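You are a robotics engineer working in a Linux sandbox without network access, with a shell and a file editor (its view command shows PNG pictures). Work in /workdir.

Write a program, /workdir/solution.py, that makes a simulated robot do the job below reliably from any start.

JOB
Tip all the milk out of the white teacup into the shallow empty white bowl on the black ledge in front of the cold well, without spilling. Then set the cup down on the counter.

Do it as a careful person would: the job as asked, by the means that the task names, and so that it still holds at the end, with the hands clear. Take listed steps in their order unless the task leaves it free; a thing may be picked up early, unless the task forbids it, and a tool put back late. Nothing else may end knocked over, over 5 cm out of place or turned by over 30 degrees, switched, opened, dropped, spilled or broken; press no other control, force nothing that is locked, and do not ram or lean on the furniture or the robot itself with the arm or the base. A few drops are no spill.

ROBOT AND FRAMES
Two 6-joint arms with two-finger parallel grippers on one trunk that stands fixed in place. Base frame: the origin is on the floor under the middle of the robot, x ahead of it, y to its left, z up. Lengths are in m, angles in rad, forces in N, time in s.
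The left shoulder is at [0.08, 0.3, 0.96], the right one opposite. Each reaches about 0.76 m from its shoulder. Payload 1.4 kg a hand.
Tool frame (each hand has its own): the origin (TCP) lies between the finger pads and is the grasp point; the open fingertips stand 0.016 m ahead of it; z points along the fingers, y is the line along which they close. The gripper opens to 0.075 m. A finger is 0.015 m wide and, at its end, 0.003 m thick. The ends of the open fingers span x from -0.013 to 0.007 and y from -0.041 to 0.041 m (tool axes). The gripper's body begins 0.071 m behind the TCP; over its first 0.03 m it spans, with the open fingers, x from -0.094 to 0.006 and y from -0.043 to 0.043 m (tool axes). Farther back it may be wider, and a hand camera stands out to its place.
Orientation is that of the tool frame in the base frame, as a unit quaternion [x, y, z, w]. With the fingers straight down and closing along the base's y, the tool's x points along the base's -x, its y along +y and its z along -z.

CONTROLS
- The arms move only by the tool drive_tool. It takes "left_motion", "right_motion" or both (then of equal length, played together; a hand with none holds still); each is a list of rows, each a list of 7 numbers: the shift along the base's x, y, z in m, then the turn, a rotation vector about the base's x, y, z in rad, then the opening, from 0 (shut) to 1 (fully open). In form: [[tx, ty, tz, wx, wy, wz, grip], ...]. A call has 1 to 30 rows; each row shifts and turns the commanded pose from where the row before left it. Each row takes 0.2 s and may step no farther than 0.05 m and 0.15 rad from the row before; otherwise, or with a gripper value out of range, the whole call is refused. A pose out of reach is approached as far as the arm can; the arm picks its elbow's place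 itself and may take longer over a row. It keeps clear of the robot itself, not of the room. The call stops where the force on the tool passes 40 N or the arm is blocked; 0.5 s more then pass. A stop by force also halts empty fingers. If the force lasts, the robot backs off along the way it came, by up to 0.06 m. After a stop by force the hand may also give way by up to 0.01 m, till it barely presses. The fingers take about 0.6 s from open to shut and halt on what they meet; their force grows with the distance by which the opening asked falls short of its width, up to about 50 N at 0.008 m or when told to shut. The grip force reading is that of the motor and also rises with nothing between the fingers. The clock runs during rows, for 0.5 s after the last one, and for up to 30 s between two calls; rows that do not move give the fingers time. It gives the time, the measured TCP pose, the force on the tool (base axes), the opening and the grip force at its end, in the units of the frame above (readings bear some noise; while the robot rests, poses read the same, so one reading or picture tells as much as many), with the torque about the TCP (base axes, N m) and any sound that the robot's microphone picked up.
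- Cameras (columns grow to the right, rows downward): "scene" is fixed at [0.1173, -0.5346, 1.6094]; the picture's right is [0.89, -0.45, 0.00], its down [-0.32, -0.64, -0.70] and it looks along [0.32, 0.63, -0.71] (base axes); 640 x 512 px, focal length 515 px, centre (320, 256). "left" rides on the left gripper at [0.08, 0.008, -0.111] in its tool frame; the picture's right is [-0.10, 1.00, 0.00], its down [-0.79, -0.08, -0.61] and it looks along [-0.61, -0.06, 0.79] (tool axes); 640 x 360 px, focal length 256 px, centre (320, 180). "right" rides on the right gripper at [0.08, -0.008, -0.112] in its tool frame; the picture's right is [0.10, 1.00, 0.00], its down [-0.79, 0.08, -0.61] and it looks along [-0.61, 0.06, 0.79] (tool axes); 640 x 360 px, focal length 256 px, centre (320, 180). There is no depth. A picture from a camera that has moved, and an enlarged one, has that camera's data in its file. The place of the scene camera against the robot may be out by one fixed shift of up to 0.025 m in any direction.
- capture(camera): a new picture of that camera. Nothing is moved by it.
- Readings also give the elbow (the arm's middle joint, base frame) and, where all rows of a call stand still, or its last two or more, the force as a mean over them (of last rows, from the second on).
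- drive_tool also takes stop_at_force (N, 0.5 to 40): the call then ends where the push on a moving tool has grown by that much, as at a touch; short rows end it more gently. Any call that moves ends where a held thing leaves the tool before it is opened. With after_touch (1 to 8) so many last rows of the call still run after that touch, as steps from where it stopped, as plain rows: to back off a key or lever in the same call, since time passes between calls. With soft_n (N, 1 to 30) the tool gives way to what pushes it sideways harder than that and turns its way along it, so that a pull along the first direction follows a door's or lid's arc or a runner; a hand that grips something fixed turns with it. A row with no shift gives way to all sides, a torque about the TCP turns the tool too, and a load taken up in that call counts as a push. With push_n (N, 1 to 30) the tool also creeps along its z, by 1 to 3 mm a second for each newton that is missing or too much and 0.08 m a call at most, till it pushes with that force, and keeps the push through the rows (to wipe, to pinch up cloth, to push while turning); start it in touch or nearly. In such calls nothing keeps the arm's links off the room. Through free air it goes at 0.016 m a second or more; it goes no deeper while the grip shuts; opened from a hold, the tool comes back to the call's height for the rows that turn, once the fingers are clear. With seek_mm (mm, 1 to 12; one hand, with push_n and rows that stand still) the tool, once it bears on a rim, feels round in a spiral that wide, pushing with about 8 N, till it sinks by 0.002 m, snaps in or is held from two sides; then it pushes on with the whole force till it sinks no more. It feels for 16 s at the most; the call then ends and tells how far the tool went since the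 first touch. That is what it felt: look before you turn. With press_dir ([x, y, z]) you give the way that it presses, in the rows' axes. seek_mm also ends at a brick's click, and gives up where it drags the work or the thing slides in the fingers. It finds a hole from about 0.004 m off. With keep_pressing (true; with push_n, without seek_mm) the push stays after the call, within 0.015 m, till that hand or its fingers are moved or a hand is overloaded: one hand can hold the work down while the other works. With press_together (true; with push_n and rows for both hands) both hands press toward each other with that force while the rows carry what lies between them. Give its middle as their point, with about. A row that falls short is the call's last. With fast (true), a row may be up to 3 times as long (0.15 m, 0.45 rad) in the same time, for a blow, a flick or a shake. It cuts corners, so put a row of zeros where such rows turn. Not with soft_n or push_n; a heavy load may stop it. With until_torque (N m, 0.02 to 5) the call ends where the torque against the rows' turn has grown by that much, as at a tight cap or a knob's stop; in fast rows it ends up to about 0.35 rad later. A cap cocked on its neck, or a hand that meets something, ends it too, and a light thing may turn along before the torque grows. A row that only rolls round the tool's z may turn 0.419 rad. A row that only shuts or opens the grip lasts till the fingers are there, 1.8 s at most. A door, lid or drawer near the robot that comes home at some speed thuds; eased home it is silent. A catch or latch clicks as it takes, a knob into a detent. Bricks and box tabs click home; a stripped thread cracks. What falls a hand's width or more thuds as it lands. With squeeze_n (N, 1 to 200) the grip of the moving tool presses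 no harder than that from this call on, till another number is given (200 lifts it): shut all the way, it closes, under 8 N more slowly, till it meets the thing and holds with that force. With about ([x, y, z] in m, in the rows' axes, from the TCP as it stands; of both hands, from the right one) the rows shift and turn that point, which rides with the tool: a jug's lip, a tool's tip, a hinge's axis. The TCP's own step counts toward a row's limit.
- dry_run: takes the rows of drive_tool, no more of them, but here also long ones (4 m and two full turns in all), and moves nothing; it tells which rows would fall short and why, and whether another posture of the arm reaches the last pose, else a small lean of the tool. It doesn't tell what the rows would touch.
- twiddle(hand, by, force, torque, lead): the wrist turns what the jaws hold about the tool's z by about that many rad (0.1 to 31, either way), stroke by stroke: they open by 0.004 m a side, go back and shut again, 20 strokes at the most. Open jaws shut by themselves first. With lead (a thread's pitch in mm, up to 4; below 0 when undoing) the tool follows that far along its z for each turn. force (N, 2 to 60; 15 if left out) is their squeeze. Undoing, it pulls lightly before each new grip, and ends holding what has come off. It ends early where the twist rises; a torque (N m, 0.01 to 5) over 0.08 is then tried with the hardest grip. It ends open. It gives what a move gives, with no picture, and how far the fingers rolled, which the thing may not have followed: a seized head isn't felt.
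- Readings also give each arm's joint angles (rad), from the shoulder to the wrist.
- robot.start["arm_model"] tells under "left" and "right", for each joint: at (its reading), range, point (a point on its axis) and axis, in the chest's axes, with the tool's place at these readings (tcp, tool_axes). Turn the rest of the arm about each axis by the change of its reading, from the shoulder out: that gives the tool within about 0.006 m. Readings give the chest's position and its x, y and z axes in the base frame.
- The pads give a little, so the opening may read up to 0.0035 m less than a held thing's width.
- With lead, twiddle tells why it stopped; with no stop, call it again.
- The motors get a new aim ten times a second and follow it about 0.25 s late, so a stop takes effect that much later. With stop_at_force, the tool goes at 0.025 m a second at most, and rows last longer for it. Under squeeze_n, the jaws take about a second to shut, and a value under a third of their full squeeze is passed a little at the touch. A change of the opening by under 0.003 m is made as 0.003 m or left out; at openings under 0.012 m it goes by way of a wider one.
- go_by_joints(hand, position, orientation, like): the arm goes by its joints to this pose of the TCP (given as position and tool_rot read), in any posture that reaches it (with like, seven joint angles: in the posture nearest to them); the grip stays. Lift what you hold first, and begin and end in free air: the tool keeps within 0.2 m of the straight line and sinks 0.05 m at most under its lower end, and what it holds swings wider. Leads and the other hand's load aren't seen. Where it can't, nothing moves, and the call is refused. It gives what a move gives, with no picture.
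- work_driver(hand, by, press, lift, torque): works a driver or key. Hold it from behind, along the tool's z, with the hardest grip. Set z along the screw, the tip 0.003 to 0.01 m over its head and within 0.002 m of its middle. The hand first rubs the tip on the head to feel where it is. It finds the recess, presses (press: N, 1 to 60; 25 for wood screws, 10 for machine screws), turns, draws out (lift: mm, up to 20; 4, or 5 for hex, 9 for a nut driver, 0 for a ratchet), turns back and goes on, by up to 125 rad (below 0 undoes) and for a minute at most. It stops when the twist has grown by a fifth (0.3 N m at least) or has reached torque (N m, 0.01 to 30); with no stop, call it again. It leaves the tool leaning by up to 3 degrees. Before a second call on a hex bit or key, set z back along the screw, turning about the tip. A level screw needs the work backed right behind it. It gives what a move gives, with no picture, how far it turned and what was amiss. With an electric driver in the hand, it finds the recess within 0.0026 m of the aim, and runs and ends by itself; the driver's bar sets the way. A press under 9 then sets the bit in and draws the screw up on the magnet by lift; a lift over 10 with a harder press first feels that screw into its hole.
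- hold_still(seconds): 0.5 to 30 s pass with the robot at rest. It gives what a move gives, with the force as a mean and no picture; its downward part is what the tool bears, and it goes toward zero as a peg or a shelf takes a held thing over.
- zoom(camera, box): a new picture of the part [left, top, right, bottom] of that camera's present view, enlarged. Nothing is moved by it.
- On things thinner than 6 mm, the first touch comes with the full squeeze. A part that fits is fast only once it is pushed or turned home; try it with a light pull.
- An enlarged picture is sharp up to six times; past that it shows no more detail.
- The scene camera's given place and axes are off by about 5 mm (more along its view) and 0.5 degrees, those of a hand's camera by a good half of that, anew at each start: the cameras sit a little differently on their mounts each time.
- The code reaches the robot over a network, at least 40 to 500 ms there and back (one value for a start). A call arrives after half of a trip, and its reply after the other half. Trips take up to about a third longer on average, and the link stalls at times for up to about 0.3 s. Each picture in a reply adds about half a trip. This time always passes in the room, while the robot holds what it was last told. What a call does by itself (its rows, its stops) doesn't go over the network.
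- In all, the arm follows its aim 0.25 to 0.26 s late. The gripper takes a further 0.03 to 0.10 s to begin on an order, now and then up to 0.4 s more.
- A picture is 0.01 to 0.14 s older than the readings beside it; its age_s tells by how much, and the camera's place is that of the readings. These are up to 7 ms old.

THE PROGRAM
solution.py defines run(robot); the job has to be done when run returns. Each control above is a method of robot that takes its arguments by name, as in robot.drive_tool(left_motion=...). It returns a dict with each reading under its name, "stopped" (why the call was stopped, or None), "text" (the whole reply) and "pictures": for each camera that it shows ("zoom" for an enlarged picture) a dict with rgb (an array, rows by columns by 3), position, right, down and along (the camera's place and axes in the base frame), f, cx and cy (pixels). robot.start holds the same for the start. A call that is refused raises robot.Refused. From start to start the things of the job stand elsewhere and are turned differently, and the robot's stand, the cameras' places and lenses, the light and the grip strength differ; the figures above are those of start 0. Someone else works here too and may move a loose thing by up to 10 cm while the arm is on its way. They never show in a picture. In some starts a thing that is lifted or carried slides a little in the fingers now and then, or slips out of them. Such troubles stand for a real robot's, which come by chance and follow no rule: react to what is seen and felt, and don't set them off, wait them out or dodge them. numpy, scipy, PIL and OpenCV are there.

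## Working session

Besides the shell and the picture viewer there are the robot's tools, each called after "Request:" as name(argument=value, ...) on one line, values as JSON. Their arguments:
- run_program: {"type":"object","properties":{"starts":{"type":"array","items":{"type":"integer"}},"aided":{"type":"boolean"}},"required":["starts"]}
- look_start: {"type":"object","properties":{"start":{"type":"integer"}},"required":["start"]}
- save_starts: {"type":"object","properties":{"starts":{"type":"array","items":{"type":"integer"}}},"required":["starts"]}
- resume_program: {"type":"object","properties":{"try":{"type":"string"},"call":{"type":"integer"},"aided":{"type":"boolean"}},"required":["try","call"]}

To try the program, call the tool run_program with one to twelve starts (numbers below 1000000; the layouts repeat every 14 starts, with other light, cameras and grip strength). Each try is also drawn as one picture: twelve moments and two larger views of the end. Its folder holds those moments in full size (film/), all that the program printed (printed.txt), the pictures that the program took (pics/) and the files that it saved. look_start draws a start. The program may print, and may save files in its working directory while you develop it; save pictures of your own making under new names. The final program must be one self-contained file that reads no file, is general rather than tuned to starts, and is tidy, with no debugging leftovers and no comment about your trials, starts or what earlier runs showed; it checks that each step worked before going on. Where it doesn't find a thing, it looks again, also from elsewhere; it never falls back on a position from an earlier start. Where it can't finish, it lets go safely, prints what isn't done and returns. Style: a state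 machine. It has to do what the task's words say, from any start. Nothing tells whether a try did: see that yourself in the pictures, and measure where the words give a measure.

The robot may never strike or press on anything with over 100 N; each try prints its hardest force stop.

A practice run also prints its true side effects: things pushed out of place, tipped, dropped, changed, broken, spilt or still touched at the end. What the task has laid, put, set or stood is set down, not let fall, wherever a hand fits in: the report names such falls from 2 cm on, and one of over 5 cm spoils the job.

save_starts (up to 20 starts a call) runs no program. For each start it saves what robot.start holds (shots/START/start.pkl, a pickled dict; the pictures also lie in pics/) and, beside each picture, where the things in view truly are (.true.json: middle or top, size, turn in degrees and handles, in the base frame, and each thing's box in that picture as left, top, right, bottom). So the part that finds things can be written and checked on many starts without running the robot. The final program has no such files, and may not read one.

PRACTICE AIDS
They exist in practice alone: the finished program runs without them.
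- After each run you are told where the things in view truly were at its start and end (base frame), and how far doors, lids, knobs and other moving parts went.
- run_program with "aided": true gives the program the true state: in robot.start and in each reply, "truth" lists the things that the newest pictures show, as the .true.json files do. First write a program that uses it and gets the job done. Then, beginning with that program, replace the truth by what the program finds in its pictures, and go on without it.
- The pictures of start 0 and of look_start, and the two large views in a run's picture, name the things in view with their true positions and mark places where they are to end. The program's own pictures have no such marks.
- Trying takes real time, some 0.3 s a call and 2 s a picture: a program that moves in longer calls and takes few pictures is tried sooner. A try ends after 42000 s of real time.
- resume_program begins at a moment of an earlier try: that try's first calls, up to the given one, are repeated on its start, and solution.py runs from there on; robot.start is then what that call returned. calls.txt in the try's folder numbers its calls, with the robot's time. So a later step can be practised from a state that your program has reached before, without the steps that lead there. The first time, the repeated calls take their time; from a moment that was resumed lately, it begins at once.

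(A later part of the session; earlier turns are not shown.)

View /tmp/s.png

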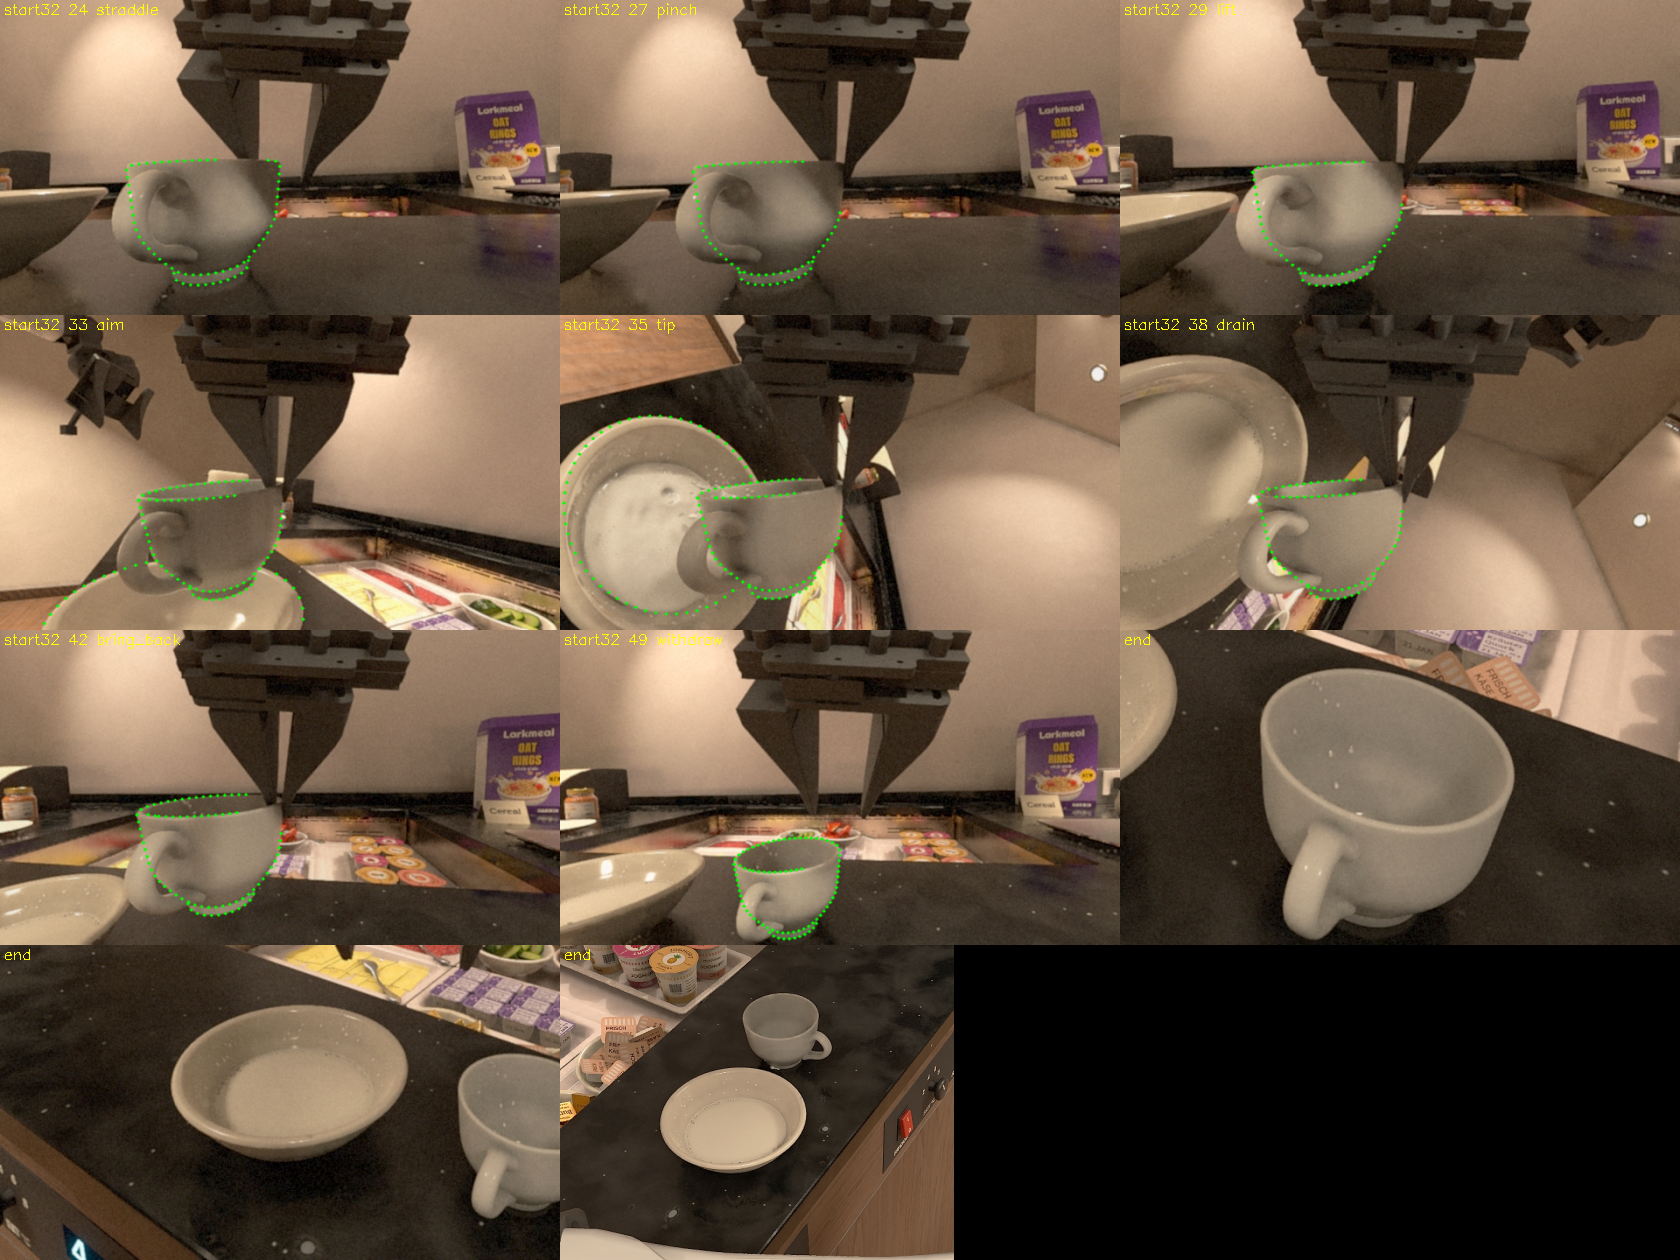

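```bash
cd /workdir && cat src/1_head.py src/2_vision.py
```

```text
"""Tips the milk from the teacup into the bowl, then sets the cup down on the counter.

Cup and bowl are found by fitting their outlines to the edges in the pictures. The cup is wider than the
gripper, so the right hand pinches its rim above the milk. It is tipped low over the middle of the bowl,
where milk that runs down its outside also lands in the bowl.

Poses are 4 x 4 matrices in the base frame; lengths are in metres and angles in radians unless marked.
"""

from collections import Counter, namedtuple
from itertools import product

import cv2
import numpy as np
from numpy.linalg import inv
from scipy.ndimage import gaussian_filter1d
from scipy.spatial.transform import Rotation

UP = np.array([0.0, 0.0, 1.0])
DEG = np.pi / 180


# ---------------------------------------------------------------- geometry

def turn(vector):
    return Rotation.from_rotvec(vector).as_matrix()


def turn_between(start, end):
    return Rotation.from_matrix(end[:3, :3] @ start[:3, :3].T).as_rotvec()


def pose(rotation=np.eye(3), position=(0, 0, 0)):
    matrix = np.eye(4)
    matrix[:3, :3], matrix[:3, 3] = rotation, position
    return matrix


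def shifted(frame, offset):
    return pose(frame[:3, :3], frame[:3, 3] + offset)


def blend(start, end, share):
    return pose(turn(share * turn_between(start, end)) @ start[:3, :3],
                start[:3, 3] + share * (end[:3, 3] - start[:3, 3]))


def placed(frame, points):
    return points @ frame[:3, :3].T + frame[:3, 3]


def toward(angle):
    return np.array([np.cos(angle), np.sin(angle), 0.0])


def bearing(vector):
    return np.arctan2(vector[1], vector[0])


def apart(a, b):
    """The unsigned difference of two angles."""
    return np.abs((a - b + np.pi) % (2 * np.pi) - np.pi)


def distance(a, b):
    return np.linalg.norm(a[:3, 3] - b[:3, 3])


def tilt_of(frame):
    return np.arccos(np.clip(frame[2, 2], -1, 1))


def upright(frame):
    return pose(turn(np.cross(frame[:3, 2], UP)) @ frame[:3, :3], frame[:3, 3])

# ---------------------------------------------------------------- vision

class View:
    """A picture with its pinhole model."""

    def __init__(self, picture):
        self.rgb = np.asarray(picture["rgb"], np.uint8)
        self.eye = np.array(picture["position"], float)
        axes = np.array([picture["right"], picture["down"], picture["along"]], float)
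        self.axes = Rotation.from_matrix(axes).as_matrix()
        self.f = float(picture["f"])
        self.centre = np.array([picture["cx"], picture["cy"]], float) - 0.5
        self.size = np.array(self.rgb.shape[1::-1])
        self.tone = np.sqrt((self.rgb.astype(np.float32) + 12) / 267)
        self.hidden = np.zeros(self.rgb.shape[:2], np.uint8)
        self._edges = {}

    @property
    def frame(self):
        return pose(self.axes.T, self.eye)

    @frame.setter
    def frame(self, frame):
        self.axes, self.eye = frame[:3, :3].T, frame[:3, 3]

    def depth(self, points):
        return (points - self.eye) @ self.axes[2]

    def project(self, points):
        local = (points - self.eye) @ self.axes.T
        return self.centre + self.f * local[..., :2] / np.maximum(local[..., 2:], 0.01)

    def ray(self, pixel):
        return np.append((pixel - self.centre) / self.f, 1.0) @ self.axes

    def box(self, point, radius):
        """The part of the picture, of its own shape, that spans radius metres to each side of the point."""
        half = np.minimum(radius * self.f / self.depth(point) / self.size[0], 0.5) * self.size
        middle = np.clip(self.project(point), half, self.size - half)
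        return np.r_[middle - half, middle + half].astype(int).tolist()

    def shows(self, pixels):
        inside = np.all((pixels > 2) & (pixels < self.size - 3), axis=-1)
        index = np.clip(np.rint(pixels), 0, self.size - 1).astype(int)
        return inside & (self.hidden[index[..., 1], index[..., 0]] == 0)

    def hide(self, corners):
        hull = cv2.convexHull(np.clip(self.project(corners), -5000, 5000).astype(np.int32))
        cv2.fillConvexPoly(self.hidden, hull, 1)
        self._edges = {}

    def edges(self, blur):
        """Edge direction as (cos 2a, sin 2a), faded where the edge is faint."""
        blur = round(2 * max(blur, 1.0)) / 2
        if blur not in self._edges:
            smooth = cv2.GaussianBlur(self.tone, (0, 0), blur)
            gx = cv2.Sobel(smooth, cv2.CV_32F, 1, 0) * blur / 8
            gy = cv2.Sobel(smooth, cv2.CV_32F, 0, 1) * blur / 8
            xx, yy, xy = (gx * gx).sum(2), (gy * gy).sum(2), (gx * gy).sum(2)
            field = np.dstack([xx - yy, 2 * xy]) / (xx + yy + 0.035 ** 2)[..., None]
            field[self.hidden > 0] = 0
            self._edges[blur] = field
        return self._edges[blur]


def sample(image, pixels, border=cv2.BORDER_REPLICATE):
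    """Image values at an array of rows by columns of pixel positions."""
    return cv2.remap(image, pixels.astype(np.float32), None, cv2.INTER_LINEAR, borderMode=border)


def outside(polygon, pixels):
    """Roughly how far pixels lie outside a convex polygon (negative inside)."""
    side = np.roll(polygon, -1, 0) - polygon
    normal = np.c_[side[:, 1], -side[:, 0]] / (np.linalg.norm(side, axis=1)[:, None] + 1e-9)
    return (pixels @ normal.T - (polygon * normal).sum(1)).max(-1)


def convex_outline(view, points):
    """Those of the points that bound the others in the picture, and their pixels."""
    pixels = view.project(points)
    index = cv2.convexHull(pixels.astype(np.float32), returnPoints=False)[:, 0]
    return points[index], pixels[index]


def trace(points, pixels, pitch):
    """Rows of point, pixel and outward normal at even steps round a convex outline."""
    loop = np.vstack([np.c_[points, pixels], np.r_[points[0], pixels[0]]])
    run = np.r_[0, np.cumsum(np.linalg.norm(np.diff(loop[:, 3:], axis=0), axis=1))]
    at = np.arange(0, run[-1], pitch)
    here, ahead, behind = (np.array([np.interp((at + k * pitch) % run[-1], run, column) for column in loop.T]).T
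                           for k in (0, 0.7, -0.7))
    along = (ahead - behind)[:, 3:]
    normals = np.c_[along[:, 1], -along[:, 0]] / (np.linalg.norm(along, axis=1)[:, None] + 1e-9)
    return np.c_[here, normals]


class Vessel:
    """A body of revolution with a convex upper and lower part, each a list of (radius, depth under the rim) in mm,
    and the radius of its mouth if that shows as an edge. Its frame lies in the middle of the rim, z pointing out."""

    def __init__(self, upper, lower, mouth=None):
        circle = np.array([toward(angle) for angle in AROUND])
        self.parts = [np.vstack([r * circle - d * UP for r, d in profile]) / 1000 for profile in (upper, lower)]
        self.mouth = None if mouth is None else (mouth * circle - 0.2 * UP) / 1000
        self.radius = max(r for r, _ in upper) / 1000
        self.height = lower[-1][1] / 1000

    def outline(self, view, frame, count=120, creases=True):
        """Points of the silhouette and of the creases within it, their pixels and their normals in the picture."""
        upper, lower = (convex_outline(view, placed(frame, part)) for part in self.parts)
        length = cv2.arcLength(upper[1].astype(np.float32), True)
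        top, base = trace(*upper, length / count), trace(*lower, length / count)
        pieces = [top[creases | (outside(lower[1], top[:, 3:5]) > 0.001 * length)],
                  base[outside(upper[1], base[:, 3:5]) > 0.0025 * length]]
        if creases and self.mouth is not None and (view.eye - frame[:3, 3]) @ frame[:3, 2] > 0:
            mouth = trace(*convex_outline(view, placed(frame, self.mouth)), length / count)
            pieces.append(mouth[outside(upper[1], mouth[:, 3:5]) < -0.015 * length])
        points, _, normals = np.split(np.vstack(pieces), [3, 5], axis=1)
        return points, view.project(points), normals


AROUND = np.arange(-180, 180, 5) * DEG
CUP = Vessel([(43.1, 0), (44, 0.6), (44.5, 1.9), (43.3, 10.3), (42.2, 20.6), (40.8, 30.9), (39.4, 36), (36.6, 41.2),
              (32.7, 46.6), (28.5, 51.9), (22, 58.5)], [(22.2, 57.8), (21.6, 63.8)], mouth=41.6)
BOWL = Vessel([(72.9, 0), (75.2, 1), (76.2, 3.3), (75.2, 5.6), (72.9, 6.6)],
              [(73, 6.6), (69, 14), (62.8, 23), (55.3, 33), (44.9, 42), (34.6, 50.5)])
HANDLE = np.array([(r + dr, side, -d + dd)
                   for r, d in [(43, 9), (51, 9), (58, 11.5), (64, 16.5), (66.5, 22.5), (64.5, 30), (58.5, 36), (50, 40),
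                                (39, 44)]
                   for dr, dd in [(3.8, 0), (2.7, 2.7), (0, 3.8), (2.7, -2.7), (0, -3.8)]
                   for side in (-4.5, 4.5)]) / 1000
HANDLE_ROOM = np.vstack([HANDLE @ turn(angle * UP) for angle in (-10 * DEG, 10 * DEG)])


def edge_match(view, pixels, normals, blur):
    """For rows of pixel positions: 1 where an edge runs as the normals say, 0 in blank or clutter."""
    field = sample(view.edges(blur), pixels, cv2.BORDER_CONSTANT)
    nx, ny = normals[..., 0], normals[..., 1]
    return field[..., 0] * (nx * nx - ny * ny) + field[..., 1] * 2 * nx * ny


def slide(view, vessel, frame, span, scale):
    """Slides the outline, at scale times its distance, over the picture by up to span metres.
    Gives the best score and frame."""
    middle = view.eye + scale * (frame[:3, 3] - view.eye)
    per_metre = view.f / view.depth(frame[:3, 3])
    blur = max(0.035 * vessel.radius * per_metre, 1.0)
    steps = np.arange(-span * per_metre, span * per_metre + blur, blur)
    shifts = np.stack(np.meshgrid(steps, steps), -1).reshape(-1, 1, 2)
    _, pixels, normals = vessel.outline(view, pose(frame[:3, :3], middle), 60)
    scores = edge_match(view, pixels + shifts, normals, blur).mean(1)
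    moved = view.eye + view.depth(middle) * view.ray(view.project(middle) + shifts[scores.argmax(), 0])
    return scores.max(), pose(frame[:3, :3], moved)


def best_first(scored_frames):
    return [frame for _, frame in sorted(scored_frames, key=lambda scored: -scored[0])]


def nearest_edges(view, pixels, normals, reach):
    """Offsets along the normals to the most likely edges, and how distinct those are."""
    step = max(reach / 12, 0.5)
    offsets = np.arange(-reach - 3 * step, reach + 3.5 * step, step)
    grid = pixels[:, None] + offsets[:, None] * normals[:, None]
    tangent = (normals[:, ::-1] * [1, -1])[:, None]
    strip = np.mean([sample(view.tone, grid + k * tangent) for k in (-2, -1, 0, 1, 2)], axis=0)
    slope = np.linalg.norm(gaussian_filter1d(strip, max(0.8 / step, 1.0), axis=1, order=1), axis=2) / min(step, 1.0)
    before, here, after = slope[:, :-2], slope[:, 1:-1], slope[:, 2:]
    offsets = offsets[1:-1]
    merit = here / (here + 0.08) * np.exp(-0.5 * (offsets / (0.7 * reach)) ** 2) * ((here > before) & (here >= after))
    pick = np.arange(len(pixels)), merit.argmax(1)
    fine = 0.5 * (after[pick] - before[pick]) / np.maximum(2 * here[pick] - before[pick] - after[pick], 1e-9)
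    found = offsets[pick[1]] + step * np.clip(fine, -0.5, 0.5)
    distinct = here[pick] ** 2 / (here[pick] ** 2 + 0.02 ** 2) * (merit[pick] > 0)
    return found, distinct * view.shows(pixels + found[:, None] * normals)


def refine(view, vessel, frame, tilt):
    """Fits the outline to the edges, expecting the frame's axis to be off by about tilt. Gives the frame,
    the share of the visible outline that lies on an edge, and the share of the outline that is visible."""
    axis, anchor = frame[:3, 2], frame[:3, 3]
    agree = visible = 0.0
    for share in (0.16, 0.12, 0.09, 0.06, 0.045, 0.035, 0.03, 0.03):
        size = vessel.radius * view.f / max(view.depth(frame[:3, 3]), 0.05)
        points, pixels, normals = vessel.outline(view, frame)
        seen = view.shows(pixels)
        visible = seen.mean()
        if seen.sum() < 20:
            return frame, 0.0, visible
        points, pixels, normals = points[seen], pixels[seen], normals[seen]
        reach = max(share * size, 2.5)
        found, distinct = nearest_edges(view, pixels, normals, reach)
        lean = ((pixels - view.centre) * normals).sum(1) / view.f
        pull = np.c_[normals, -lean] @ view.axes * (view.f / view.depth(points))[:, None]
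        jacobian = np.c_[pull, np.cross(points - frame[:3, 3], pull) @ frame[:3, :2]]
        stiffness = np.r_[[0.03] * 3, [tilt] * 2] ** -2.0 * max(0.02 * size, 1.0) ** 2
        prior = np.r_[anchor - frame[:3, 3], np.cross(frame[:3, 2], axis) @ frame[:3, :2]]
        change = np.zeros(5)
        for width in (0.8, 0.5, 0.35, 0.3):
            weight = distinct / (1 + ((found - jacobian @ change) / (width * reach)) ** 2) ** 2
            change = np.linalg.solve(jacobian.T * weight @ jacobian + np.diag(stiffness),
                                     jacobian.T @ (weight * found) + stiffness * prior)
        agree = np.mean((np.abs(found - jacobian @ change) < max(0.015 * size, 0.9)) & (distinct > 0.3))
        frame = pose(turn(frame[:3, :2] @ change[3:]) @ frame[:3, :3], frame[:3, 3] + change[:3])
    return frame, float(agree), float(visible)


def support(view, vessel, frame):
    """How well the outline runs along strong edges; what is hidden counts as missing."""
    _, pixels, normals = vessel.outline(view, frame)
    return edge_match(view, pixels[None], normals, 0.02 * vessel.radius * view.f / view.depth(frame[:3, 3])).mean()


def likeness(view, vessel, frame):
    """How much the outline looks like a plain pale vessel that stands on something dark (0 to 1)."""
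    _, pixels, normals = vessel.outline(view, frame, creases=False)
    seen = view.shows(pixels)
    if seen.mean() < 0.5:
        return 0.0
    size = vessel.radius * view.f / view.depth(frame[:3, 3])
    middle = pixels.mean(0)
    pixels, normals = pixels[seen], normals[seen]
    within, around = (sample(view.tone, (pixels + k * size * normals)[None])[0].mean(1) for k in (-0.12, 0.15))
    on_dark = np.mean(around < 0.8 * np.median(within))
    face = middle + np.linspace(0.1, 0.8, 8)[:, None, None] * (pixels - middle)
    colours = sample(cv2.GaussianBlur(view.tone, (0, 0), max(0.03 * size, 1.0)), face)[view.shows(face)]
    if len(colours) < 50:
        return 0.0
    hues = colours / colours.sum(1, keepdims=True)
    motley = np.percentile(np.linalg.norm(hues - np.median(hues, 0), axis=1), 80)
    plain = np.clip(2 - motley / 0.018, 0, 1)
    return support(view, vessel, frame) / seen.mean() ** 0.75 * min(on_dark / 0.4, 1) * plain


def track(view, vessel, guesses, span, tilt, blind=None):
    """Measures the vessel within span metres of one of the guesses; None if it isn't there.
    The block blind, given in the vessel's frame, is left out of the picture."""
    scales = 1 + span / view.depth(guesses[0][:3, 3]) * np.linspace(-1, 1, 7)
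    starts = best_first(slide(view, vessel, guess, span, scale) for guess, scale in product(guesses, scales))
    if blind is not None:
        view.hide(placed(starts[0], blind))
    fits = [refine(view, vessel, start, tilt) for start in [guesses[0], *starts[:5]]]
    frame, agree, visible = max(fits, key=lambda fit: fit[1] * fit[2] + 2 * support(view, vessel, fit[0]))
    return frame if agree > 0.58 and visible > 0.2 else None


def search(view, vessel, middle, extent, tilt):
    """Looks for the vessel standing upright with its rim within extent (x, y, z) of middle; None if it isn't seen."""
    places = middle + np.array([*product(*(np.arange(-half, half + 0.001, 0.05) for half in extent))])
    places = places[(view.depth(places) > 0.12) & view.shows(view.project(places))]
    guesses = best_first(slide(view, vessel, pose(position=place), 0.03, scale)
                         for place, scale in product(places, (0.945, 1, 1.055)))
    best, best_likeness, tried = None, 0.45, []
    for guess in guesses:
        depth, pixel = view.depth(guess[:3, 3]), view.project(guess[:3, 3])
        if len(tried) < 5 and all(np.linalg.norm(pixel - other) > 0.015 * view.f / depth for other in tried):
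            tried.append(pixel)
            frame = track(view, vessel, [guess], 0.07 * depth, tilt)
            if frame is not None and abs(frame[2, 3] - middle[2]) < extent[2] + 0.06 and tilt_of(frame) < 12 * DEG:
                value = likeness(view, vessel, frame)
                if value > best_likeness:
                    best, best_likeness = frame, value
    return best


def handle_evidence(view, cup):
    """For each bearing in AROUND: millimetres of outline that speak for a handle there, less those against."""
    _, body = convex_outline(view, placed(cup, CUP.parts[0]))
    per_mm = view.f / view.depth(cup[:3, 3]) / 1000
    pale = np.median(sample(view.tone, (0.8 * body + 0.2 * body.mean(0))[None]).mean(2))
    lean = turn(np.cross(UP, cup[:3, 2]))
    evidence = np.zeros(len(AROUND))
    for k, angle in enumerate(AROUND):
        points, pixels = convex_outline(view, placed(pose(lean @ turn(angle * UP), cup[:3, 3]), HANDLE))
        _, pixels, normals = np.split(trace(points, pixels, per_mm), [3, 5], axis=1)
        free = (outside(body, pixels) > 1.5 * per_mm) & view.shows(pixels)
        if free.any():
            pixels, normals = pixels[free], normals[free]
            near = pixels + per_mm * np.array([-1.2, 0, 1.2])[:, None, None] * normals
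            edge = edge_match(view, near, normals, 0.8 * per_mm).max(0)
            within = sample(view.tone, (pixels - 3 * per_mm * normals)[None])[0].mean(1)
            evidence[k] = np.sum(np.maximum(edge, 0) * np.clip((within / pale - 0.5) / 0.15, 0, 1) - 0.45)
    return evidence


def finger_tips(view):
    """Pixels of the two finger tips in a picture where they stand dark against the wall."""
    grey = cv2.GaussianBlur(cv2.cvtColor(view.rgb, cv2.COLOR_RGB2GRAY), (0, 0), 1.2)
    dark = cv2.threshold(grey, 0, 1, cv2.THRESH_BINARY_INV | cv2.THRESH_OTSU)[1]
    _, labels, stats, _ = cv2.connectedComponentsWithStats(dark)
    tips = []
    for label in 1 + np.argsort(-stats[1:, cv2.CC_STAT_AREA])[:2]:
        rows, columns = np.nonzero(labels == label)
        end = rows <= rows.min() + 0.006 * view.f
        tips.append([columns[end].mean(), rows.min()])
    return np.array(sorted(tips))




def hand_parts(opening):
    """Convex blocks in the tool frame that cover the fingers and the gripper's body."""
    section = [(0.008, 0.018, 0.005), (-0.009, 0.018, 0.005), (0.008, -0.06, 0.032), (-0.08, -0.06, 0.032)]
    fingers = [np.array([(x, sign * (opening / 2 + y), z) for x, z, thick in section for y in (-0.002, thick)])
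               for sign in (-1, 1)]
    return [*fingers, np.array([*product([-0.096, 0.008], [-0.045, 0.045], [-0.06, -0.11])])]
```

```bash
cd /workdir && cat src/3_plan.py src/4_arm.py
```

```text
# ---------------------------------------------------------------- planning
# side is 1 for the left arm and -1 for the right. The cup's x axis points to its handle.
# A hold is the cup's pose in the tool frame.

UNFIT = 100.0
GAP = 0.014
HAND = np.array([*product([0.007], [-0.018, 0.018], [0.016]),
                 *product([0.008, -0.094], [-0.06, 0.06], [-0.06, -0.2]),
                 *product([0.062, 0.098], [-0.026, 0.026], [-0.094, -0.13])])
SOLID_CUP = np.vstack([part[::3] for part in CUP.parts] + [HANDLE])

# The stages of tipping: the cup's tilt, how far its lip stands past the middle of the bowl and aside
# toward the arm, and how deep the bowl counts as free under its rim.
TILTS = np.array([0, 13, 27, 42, 57, 74, 92, 110]) * DEG
AHEAD = np.array([20, 30, 33, 33, 27, 19, 11, 3]) / 1000
ASIDE = np.array([35, 15, 0, 0, 0, 0, 0, 0]) / 1000
FREE = np.array([0, 0, 32, 28, 20, 10, 2, 0]) / 1000

Grasp = namedtuple("Grasp", "cost hold")
Pour = namedtuple("Pour", "cost lip aside direction")


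def shoulder(side):
    """The point on the arm's upright first axis at the height of its second."""
    return np.array([0.06, 0.3 * side, 0.96])


def facing(heading, pitch, lean=0.0):
    """The tool's axes with the fingers raised by pitch from straight down and the camera under them."""
    return turn(heading * UP) @ turn([lean, 0, 0]) @ turn([0, -pitch, 0]) @ np.diag([-1.0, 1.0, -1.0])


def strain(side, tools):
    """For an array of tool poses: 0 where the arm holds one with ease, 1 near the end of its reach or of a joint."""
    x, y, z, place = (tools[..., :3, k] for k in range(4))
    wrist = place - 0.1663 * z - 0.044 * x - shoulder(side)
    span = np.hypot(wrist[..., 0], wrist[..., 1])
    outward = wrist * [1, 1, 0] / span[..., None]
    dip = np.arctan2((z * outward).sum(-1), z[..., 2]) % (2 * np.pi)
    swing = np.arcsin(np.clip((z * np.cross(UP, outward)).sum(-1), -1, 1))
    under = np.cos(dip)[..., None] * outward - np.sin(dip)[..., None] * UP
    roll = np.arctan2((under * y).sum(-1), (under * x).sum(-1))
    out, rise = span - 0.02 - 0.074 * np.sin(dip), wrist[..., 2] - 0.074 * np.cos(dip)
    reach, upper, fore = np.hypot(out, rise), 0.264, 0.2523
    bend = np.arccos(np.clip((reach ** 2 - upper ** 2 - fore ** 2) / (2 * upper * fore), -1, 1))
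    lean = np.arctan2(out, rise) - np.arctan2(fore * np.sin(bend), upper + fore * np.cos(bend))
    nod = dip - lean - bend - 0.24
    return np.max([(reach - 0.45) / 0.053, (np.abs(nod) - 1.1) / 0.35, (np.abs(swing) - 0.9) / 0.4,
                   (np.abs(roll) - 1.7) / 0.28, np.zeros_like(reach)], axis=0)


def burden(share):
    """The cost of using up this share of a margin; it turns steep where the margin is gone."""
    return np.maximum(share, 0) ** 2 + 30 * UNFIT * np.maximum(share - 1, 0)


def headroom(points, bowl, free=0.0):
    """The least height of the points over the counter and over the bowl, which is free to this depth."""
    offset = points - bowl[:3, 3]
    radius = np.hypot(offset[:, 0], offset[:, 1])
    hollow = np.maximum([-0.044, -0.026], -free)
    return np.min(offset[:, 2] - np.interp(radius, [0.022, 0.045, 0.062, 0.09, 0.098], [*hollow, 0, 0, -BOWL.height]))


def tipping(hold, lip, aside, free=FREE):
    """The cup's poses for tipping it along x, as low as it can go over a bowl that stands at the origin."""
    solid = np.vstack([SOLID_CUP, placed(inv(hold), HAND)])
    cups = []
    for tilt, x, y, depth in zip(TILTS, AHEAD, aside, free):
        rotation = turn([0, tilt, 0]) @ turn(-lip * UP)
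        cup = pose(rotation, [x, y, 0] - rotation @ toward(lip) * CUP.radius)
        cups.append(shifted(cup, (GAP - headroom(placed(cup, solid), pose(), depth)) * UP))
    return np.array(cups)


def pour_path(pour, hold, bowl, free=FREE):
    """The tool's pose at each stage of tipping."""
    return pose(turn(pour.direction * UP), bowl[:3, 3]) @ tipping(hold, pour.lip, pour.aside, free) @ inv(hold)


def plan_pour(side, hold, bowl):
    """Picks a spot of the rim away from the fingers and the handle, and a direction of pouring that suits the arm."""
    settings = np.array([pose(turn(direction * UP), bowl[:3, 3]) for direction in AROUND])
    opposite = bearing(inv(hold)[:3, 3]) + np.pi
    plans = []
    for offset, nearer in product(np.arange(-45, 46, 15) * DEG, (0, 0.014, 0.028)):
        lip, aside = opposite + offset, -side * (ASIDE + nearer)
        effort = burden(strain(side, settings @ (tipping(hold, lip, aside) @ inv(hold))[:, None])).sum(0)
        near_handle = burden((85 * DEG - apart(lip, 0)) / (50 * DEG))
        cost = effort.min() + 3 * near_handle + (offset / (35 * DEG)) ** 2 + (nearer / 0.014) ** 2
        plans.append(Pour(cost, lip, aside, AROUND[effort.argmin()]))
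    return min(plans, key=lambda plan: plan.cost)


def stance_cost(side, tool, bowl):
    """The cost of coming straight down to this pose at a standing cup."""
    too_low = (0.024 - headroom(placed(tool, HAND), bowl)) / 0.015
    askew = apart(bearing(tool[:3, 2]), bearing(tool[:3, 3] - shoulder(side)))
    return 2 * burden(strain(side, np.array([tool, shifted(tool, 0.06 * UP)]))).sum() + burden(too_low) + askew ** 2


def plan_grasp(side, cup, bowl):
    """Picks the spot and slope for pinching the rim, clear of the handle and good for the pour that follows."""
    options = []
    for heading, pitch in product(AROUND[::2], np.array([50, 56, 62]) * DEG):
        spot = heading + side * np.pi / 2
        pinch = pose(facing(heading, pitch, -0.115 * side), 0.042 * toward(spot) - 0.004 * toward(heading) - 0.001 * UP)
        near_handle = burden((70 * DEG - apart(spot, 0)) / (25 * DEG))
        options.append(Grasp(stance_cost(side, cup @ pinch, bowl) + 4 * near_handle, inv(pinch)))
    best = Grasp(np.inf, None)
    for option in sorted(options, key=lambda grasp: grasp.cost)[:15]:
        if option.cost < best.cost:
            cost = option.cost + plan_pour(side, option.hold, bowl).cost
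            if cost < best.cost:
                best = Grasp(cost, option.hold)
    return best


def plan_rest(side, hold, home, bowl):
    """Where to set the cup down: where it stood, or farther along the ledge if the bowl is in the way."""
    def cost(place):
        crowded = -headroom(placed(place, SOLID_CUP), bowl) / 0.025
        return (stance_cost(side, place @ inv(hold), bowl) + burden(crowded)
                + 200 * distance(place, home) + 15 * np.linalg.norm(turn_between(place, home)))
    return min((pose(turn(spin * UP) @ home[:3, :3], home[:3, 3] + [0, along, 0])
                for along, spin in product(np.linspace(-0.16, 0.16, 17), np.linspace(-0.5, 0.5, 5))), key=cost)


# ---------------------------------------------------------------- the robot

Pace = namedtuple("Pace", "speed spin")
BRISK = Pace(0.18, 0.55)
STEADY = Pace(0.08, 0.35)
GENTLE = Pace(0.04, 0.2)
POURING = Pace(0.06, 0.22)

ROW_TIME = 0.2
AJAR = 0.4


class Trouble(Exception):
    """A step did not come out as it should."""


def take_view(robot, camera, box=None):
    if box is None:
        return View(robot.capture(camera=camera)["pictures"][camera])
    return View(robot.zoom(camera=camera, box=box)["pictures"]["zoom"])


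class Arm:
    """One arm with its gripper and camera. Its pose is the reading, corrected by what the camera has shown."""

    def __init__(self, robot, name, side):
        self.robot, self.name, self.side = robot, name, side
        self.reading, self.opening = self.read(robot.start)
        self.camera = inv(self.reading) @ View(robot.start["pictures"][name]).frame
        self.camera_shift = np.zeros(3)
        self.skew = pose()
        self.grip = 1.0

    def read(self, reply):
        rotation = Rotation.from_quat(reply[self.name + "_tool_rot"]).as_matrix()
        return pose(rotation, reply[self.name + "_position"]), reply[self.name + "_opening"]

    @property
    def tool(self):
        return self.reading @ self.skew

    @property
    def holding(self):
        return self.grip == 0 and self.opening > 0.002

    def drive(self, steps):
        rows = [[*map(float, step), self.grip] for step in steps]
        reply = self.robot.drive_tool(**{self.name + "_motion": rows})
        self.reading, self.opening = self.read(reply)
        if reply["stopped"]:
            raise Trouble(f"the {self.name} arm was stopped ({reply['stopped']})")

    def set_grip(self, grip, rows=1):
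        self.grip = grip
        self.drive(np.zeros((rows, 6)))

    def glide(self, waypoints, pace):
        """Moves through the poses, easing in and out. Steps count from the measured pose, which makes up for sag."""
        path = [self.tool, *waypoints]
        clock = np.cumsum([0] + [max(distance(a, b) / pace.speed, np.linalg.norm(turn_between(a, b)) / pace.spin, 0.001)
                                 for a, b in zip(path, path[1:])])
        calls = int(np.ceil(clock[-1] / ROW_TIME / 28))
        rows = int(np.ceil(clock[-1] / ROW_TIME / calls)) + 2
        ease = np.tile([min(k + 1, rows - k, 3) for k in range(rows)], calls)
        marks = np.interp(np.r_[0, ease.cumsum()] / ease.sum() * clock[-1], clock, np.arange(len(path)))
        legs = np.minimum(marks.astype(int), len(path) - 2)
        poses = [blend(path[leg], path[leg + 1], mark - leg) for leg, mark in zip(legs, marks)]
        steps = np.array([np.r_[b[:3, 3] - a[:3, 3], turn_between(a, b)] for a, b in zip(poses, poses[1:])])
        for part in np.split(steps, calls):
            self.drive(part)
        if distance(self.tool, path[-1]) > 0.07:
            raise Trouble(f"the {self.name} arm fell short of its aim")

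    def settle(self, goal, tolerance):
        for _ in range(3):
            if distance(self.tool, goal) > tolerance:
                self.glide([goal], GENTLE)

    def travel(self, goal):
        """Moves the empty hand to a pose above the counter, first rising clear of what stands there."""
        rise = 0.995 - self.tool[2, 3]
        if rise > 0.02:
            self.glide([shifted(self.tool, rise * UP)], BRISK)
        self.glide([goal], BRISK)

    def rest(self):
        self.travel(pose(facing(0, 75 * DEG), shoulder(self.side) + [0.36, 0, 0.16]))

    def overlook(self, point, swing=0.0):
        """Moves to where the camera looks down at the point from the arm's side."""
        line = (point - shoulder(self.side)) * [1, 1, 0]
        away = np.linalg.norm(line) - np.clip(np.linalg.norm(line) - 0.17, 0.27, 0.43)
        heading = bearing(line) + swing
        self.travel(pose(facing(heading, 34 * DEG), point - away * toward(heading) + 0.125 * UP))

    def stand_by(self, point):
        """Moves out of the other arm's way, with the point in view."""
        place = np.array([0.38, point[1] + 0.38 * self.side, 1.12])
        self.travel(pose(facing(bearing(place - shoulder(self.side)) - 57 * DEG * self.side, 58 * DEG), place))

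    def look(self, box=None):
        view = take_view(self.robot, self.name, box)
        self.reading = view.frame @ inv(self.camera)
        view.frame = self.tool @ shifted(self.camera, self.camera_shift)
        for part in hand_parts(self.opening):
            view.hide(placed(self.tool, part))
        return view

    def calibrate(self):
        """Finds how the camera sits on its mount from where it sees the tips of the open fingers."""
        view = self.look([220, 110, 420, 222])
        view.frame = self.camera
        tips = finger_tips(view)
        if len(tips) == 2:
            rays = np.array([view.ray(tip) for tip in tips])
            depths = np.linalg.lstsq(rays.T * [-1, 1], [0, self.opening + 0.003, 0], rcond=None)[0]
            shift = [0.0062, 0, 0.0155] - (view.eye + depths @ rays / 2)
            if np.linalg.norm(shift) < 0.012:
                self.camera_shift = shift
                return True
        return False

    def level(self, axis):
        """Corrects the arm's pose by the seen axis of something that stands upright.
        Gives the same correction for what was measured from here."""
        rotation = turn(np.cross(axis, UP) / np.linalg.norm(axis))
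        correction = pose(rotation, self.tool[:3, 3] - rotation @ self.tool[:3, 3])
        self.skew = inv(self.reading) @ correction @ self.tool
        return correction


class Lookout:
    """A camera at rest that tells how far the bowl has been moved since its first picture."""

    def __init__(self, look, bowl):
        self.look = look
        self.box = look().box(bowl[:3, 3], 0.25)
        self.first = self.last = search(look(self.box), BOWL, bowl[:3, 3], (0.1, 0.1, 0.05), 0.06)

    def bowl_shift(self):
        """The bowl's level shift, or None if this camera doesn't see it."""
        if self.first is None:
            return None
        view = self.look(self.box)
        seen = track(view, BOWL, [self.last], 0.006, 0.005)
        if seen is None:
            seen = search(view, BOWL, self.last[:3, 3], (0.1, 0.1, 0), 0.06)
        if seen is None:
            return None
        self.last = seen
        before, now, axis = self.first[:3, 3] - view.eye, seen[:3, 3] - view.eye, self.first[:3, 2]
        return (now * (before @ axis) / (now @ axis) - before) * [1, 1, 0]
```

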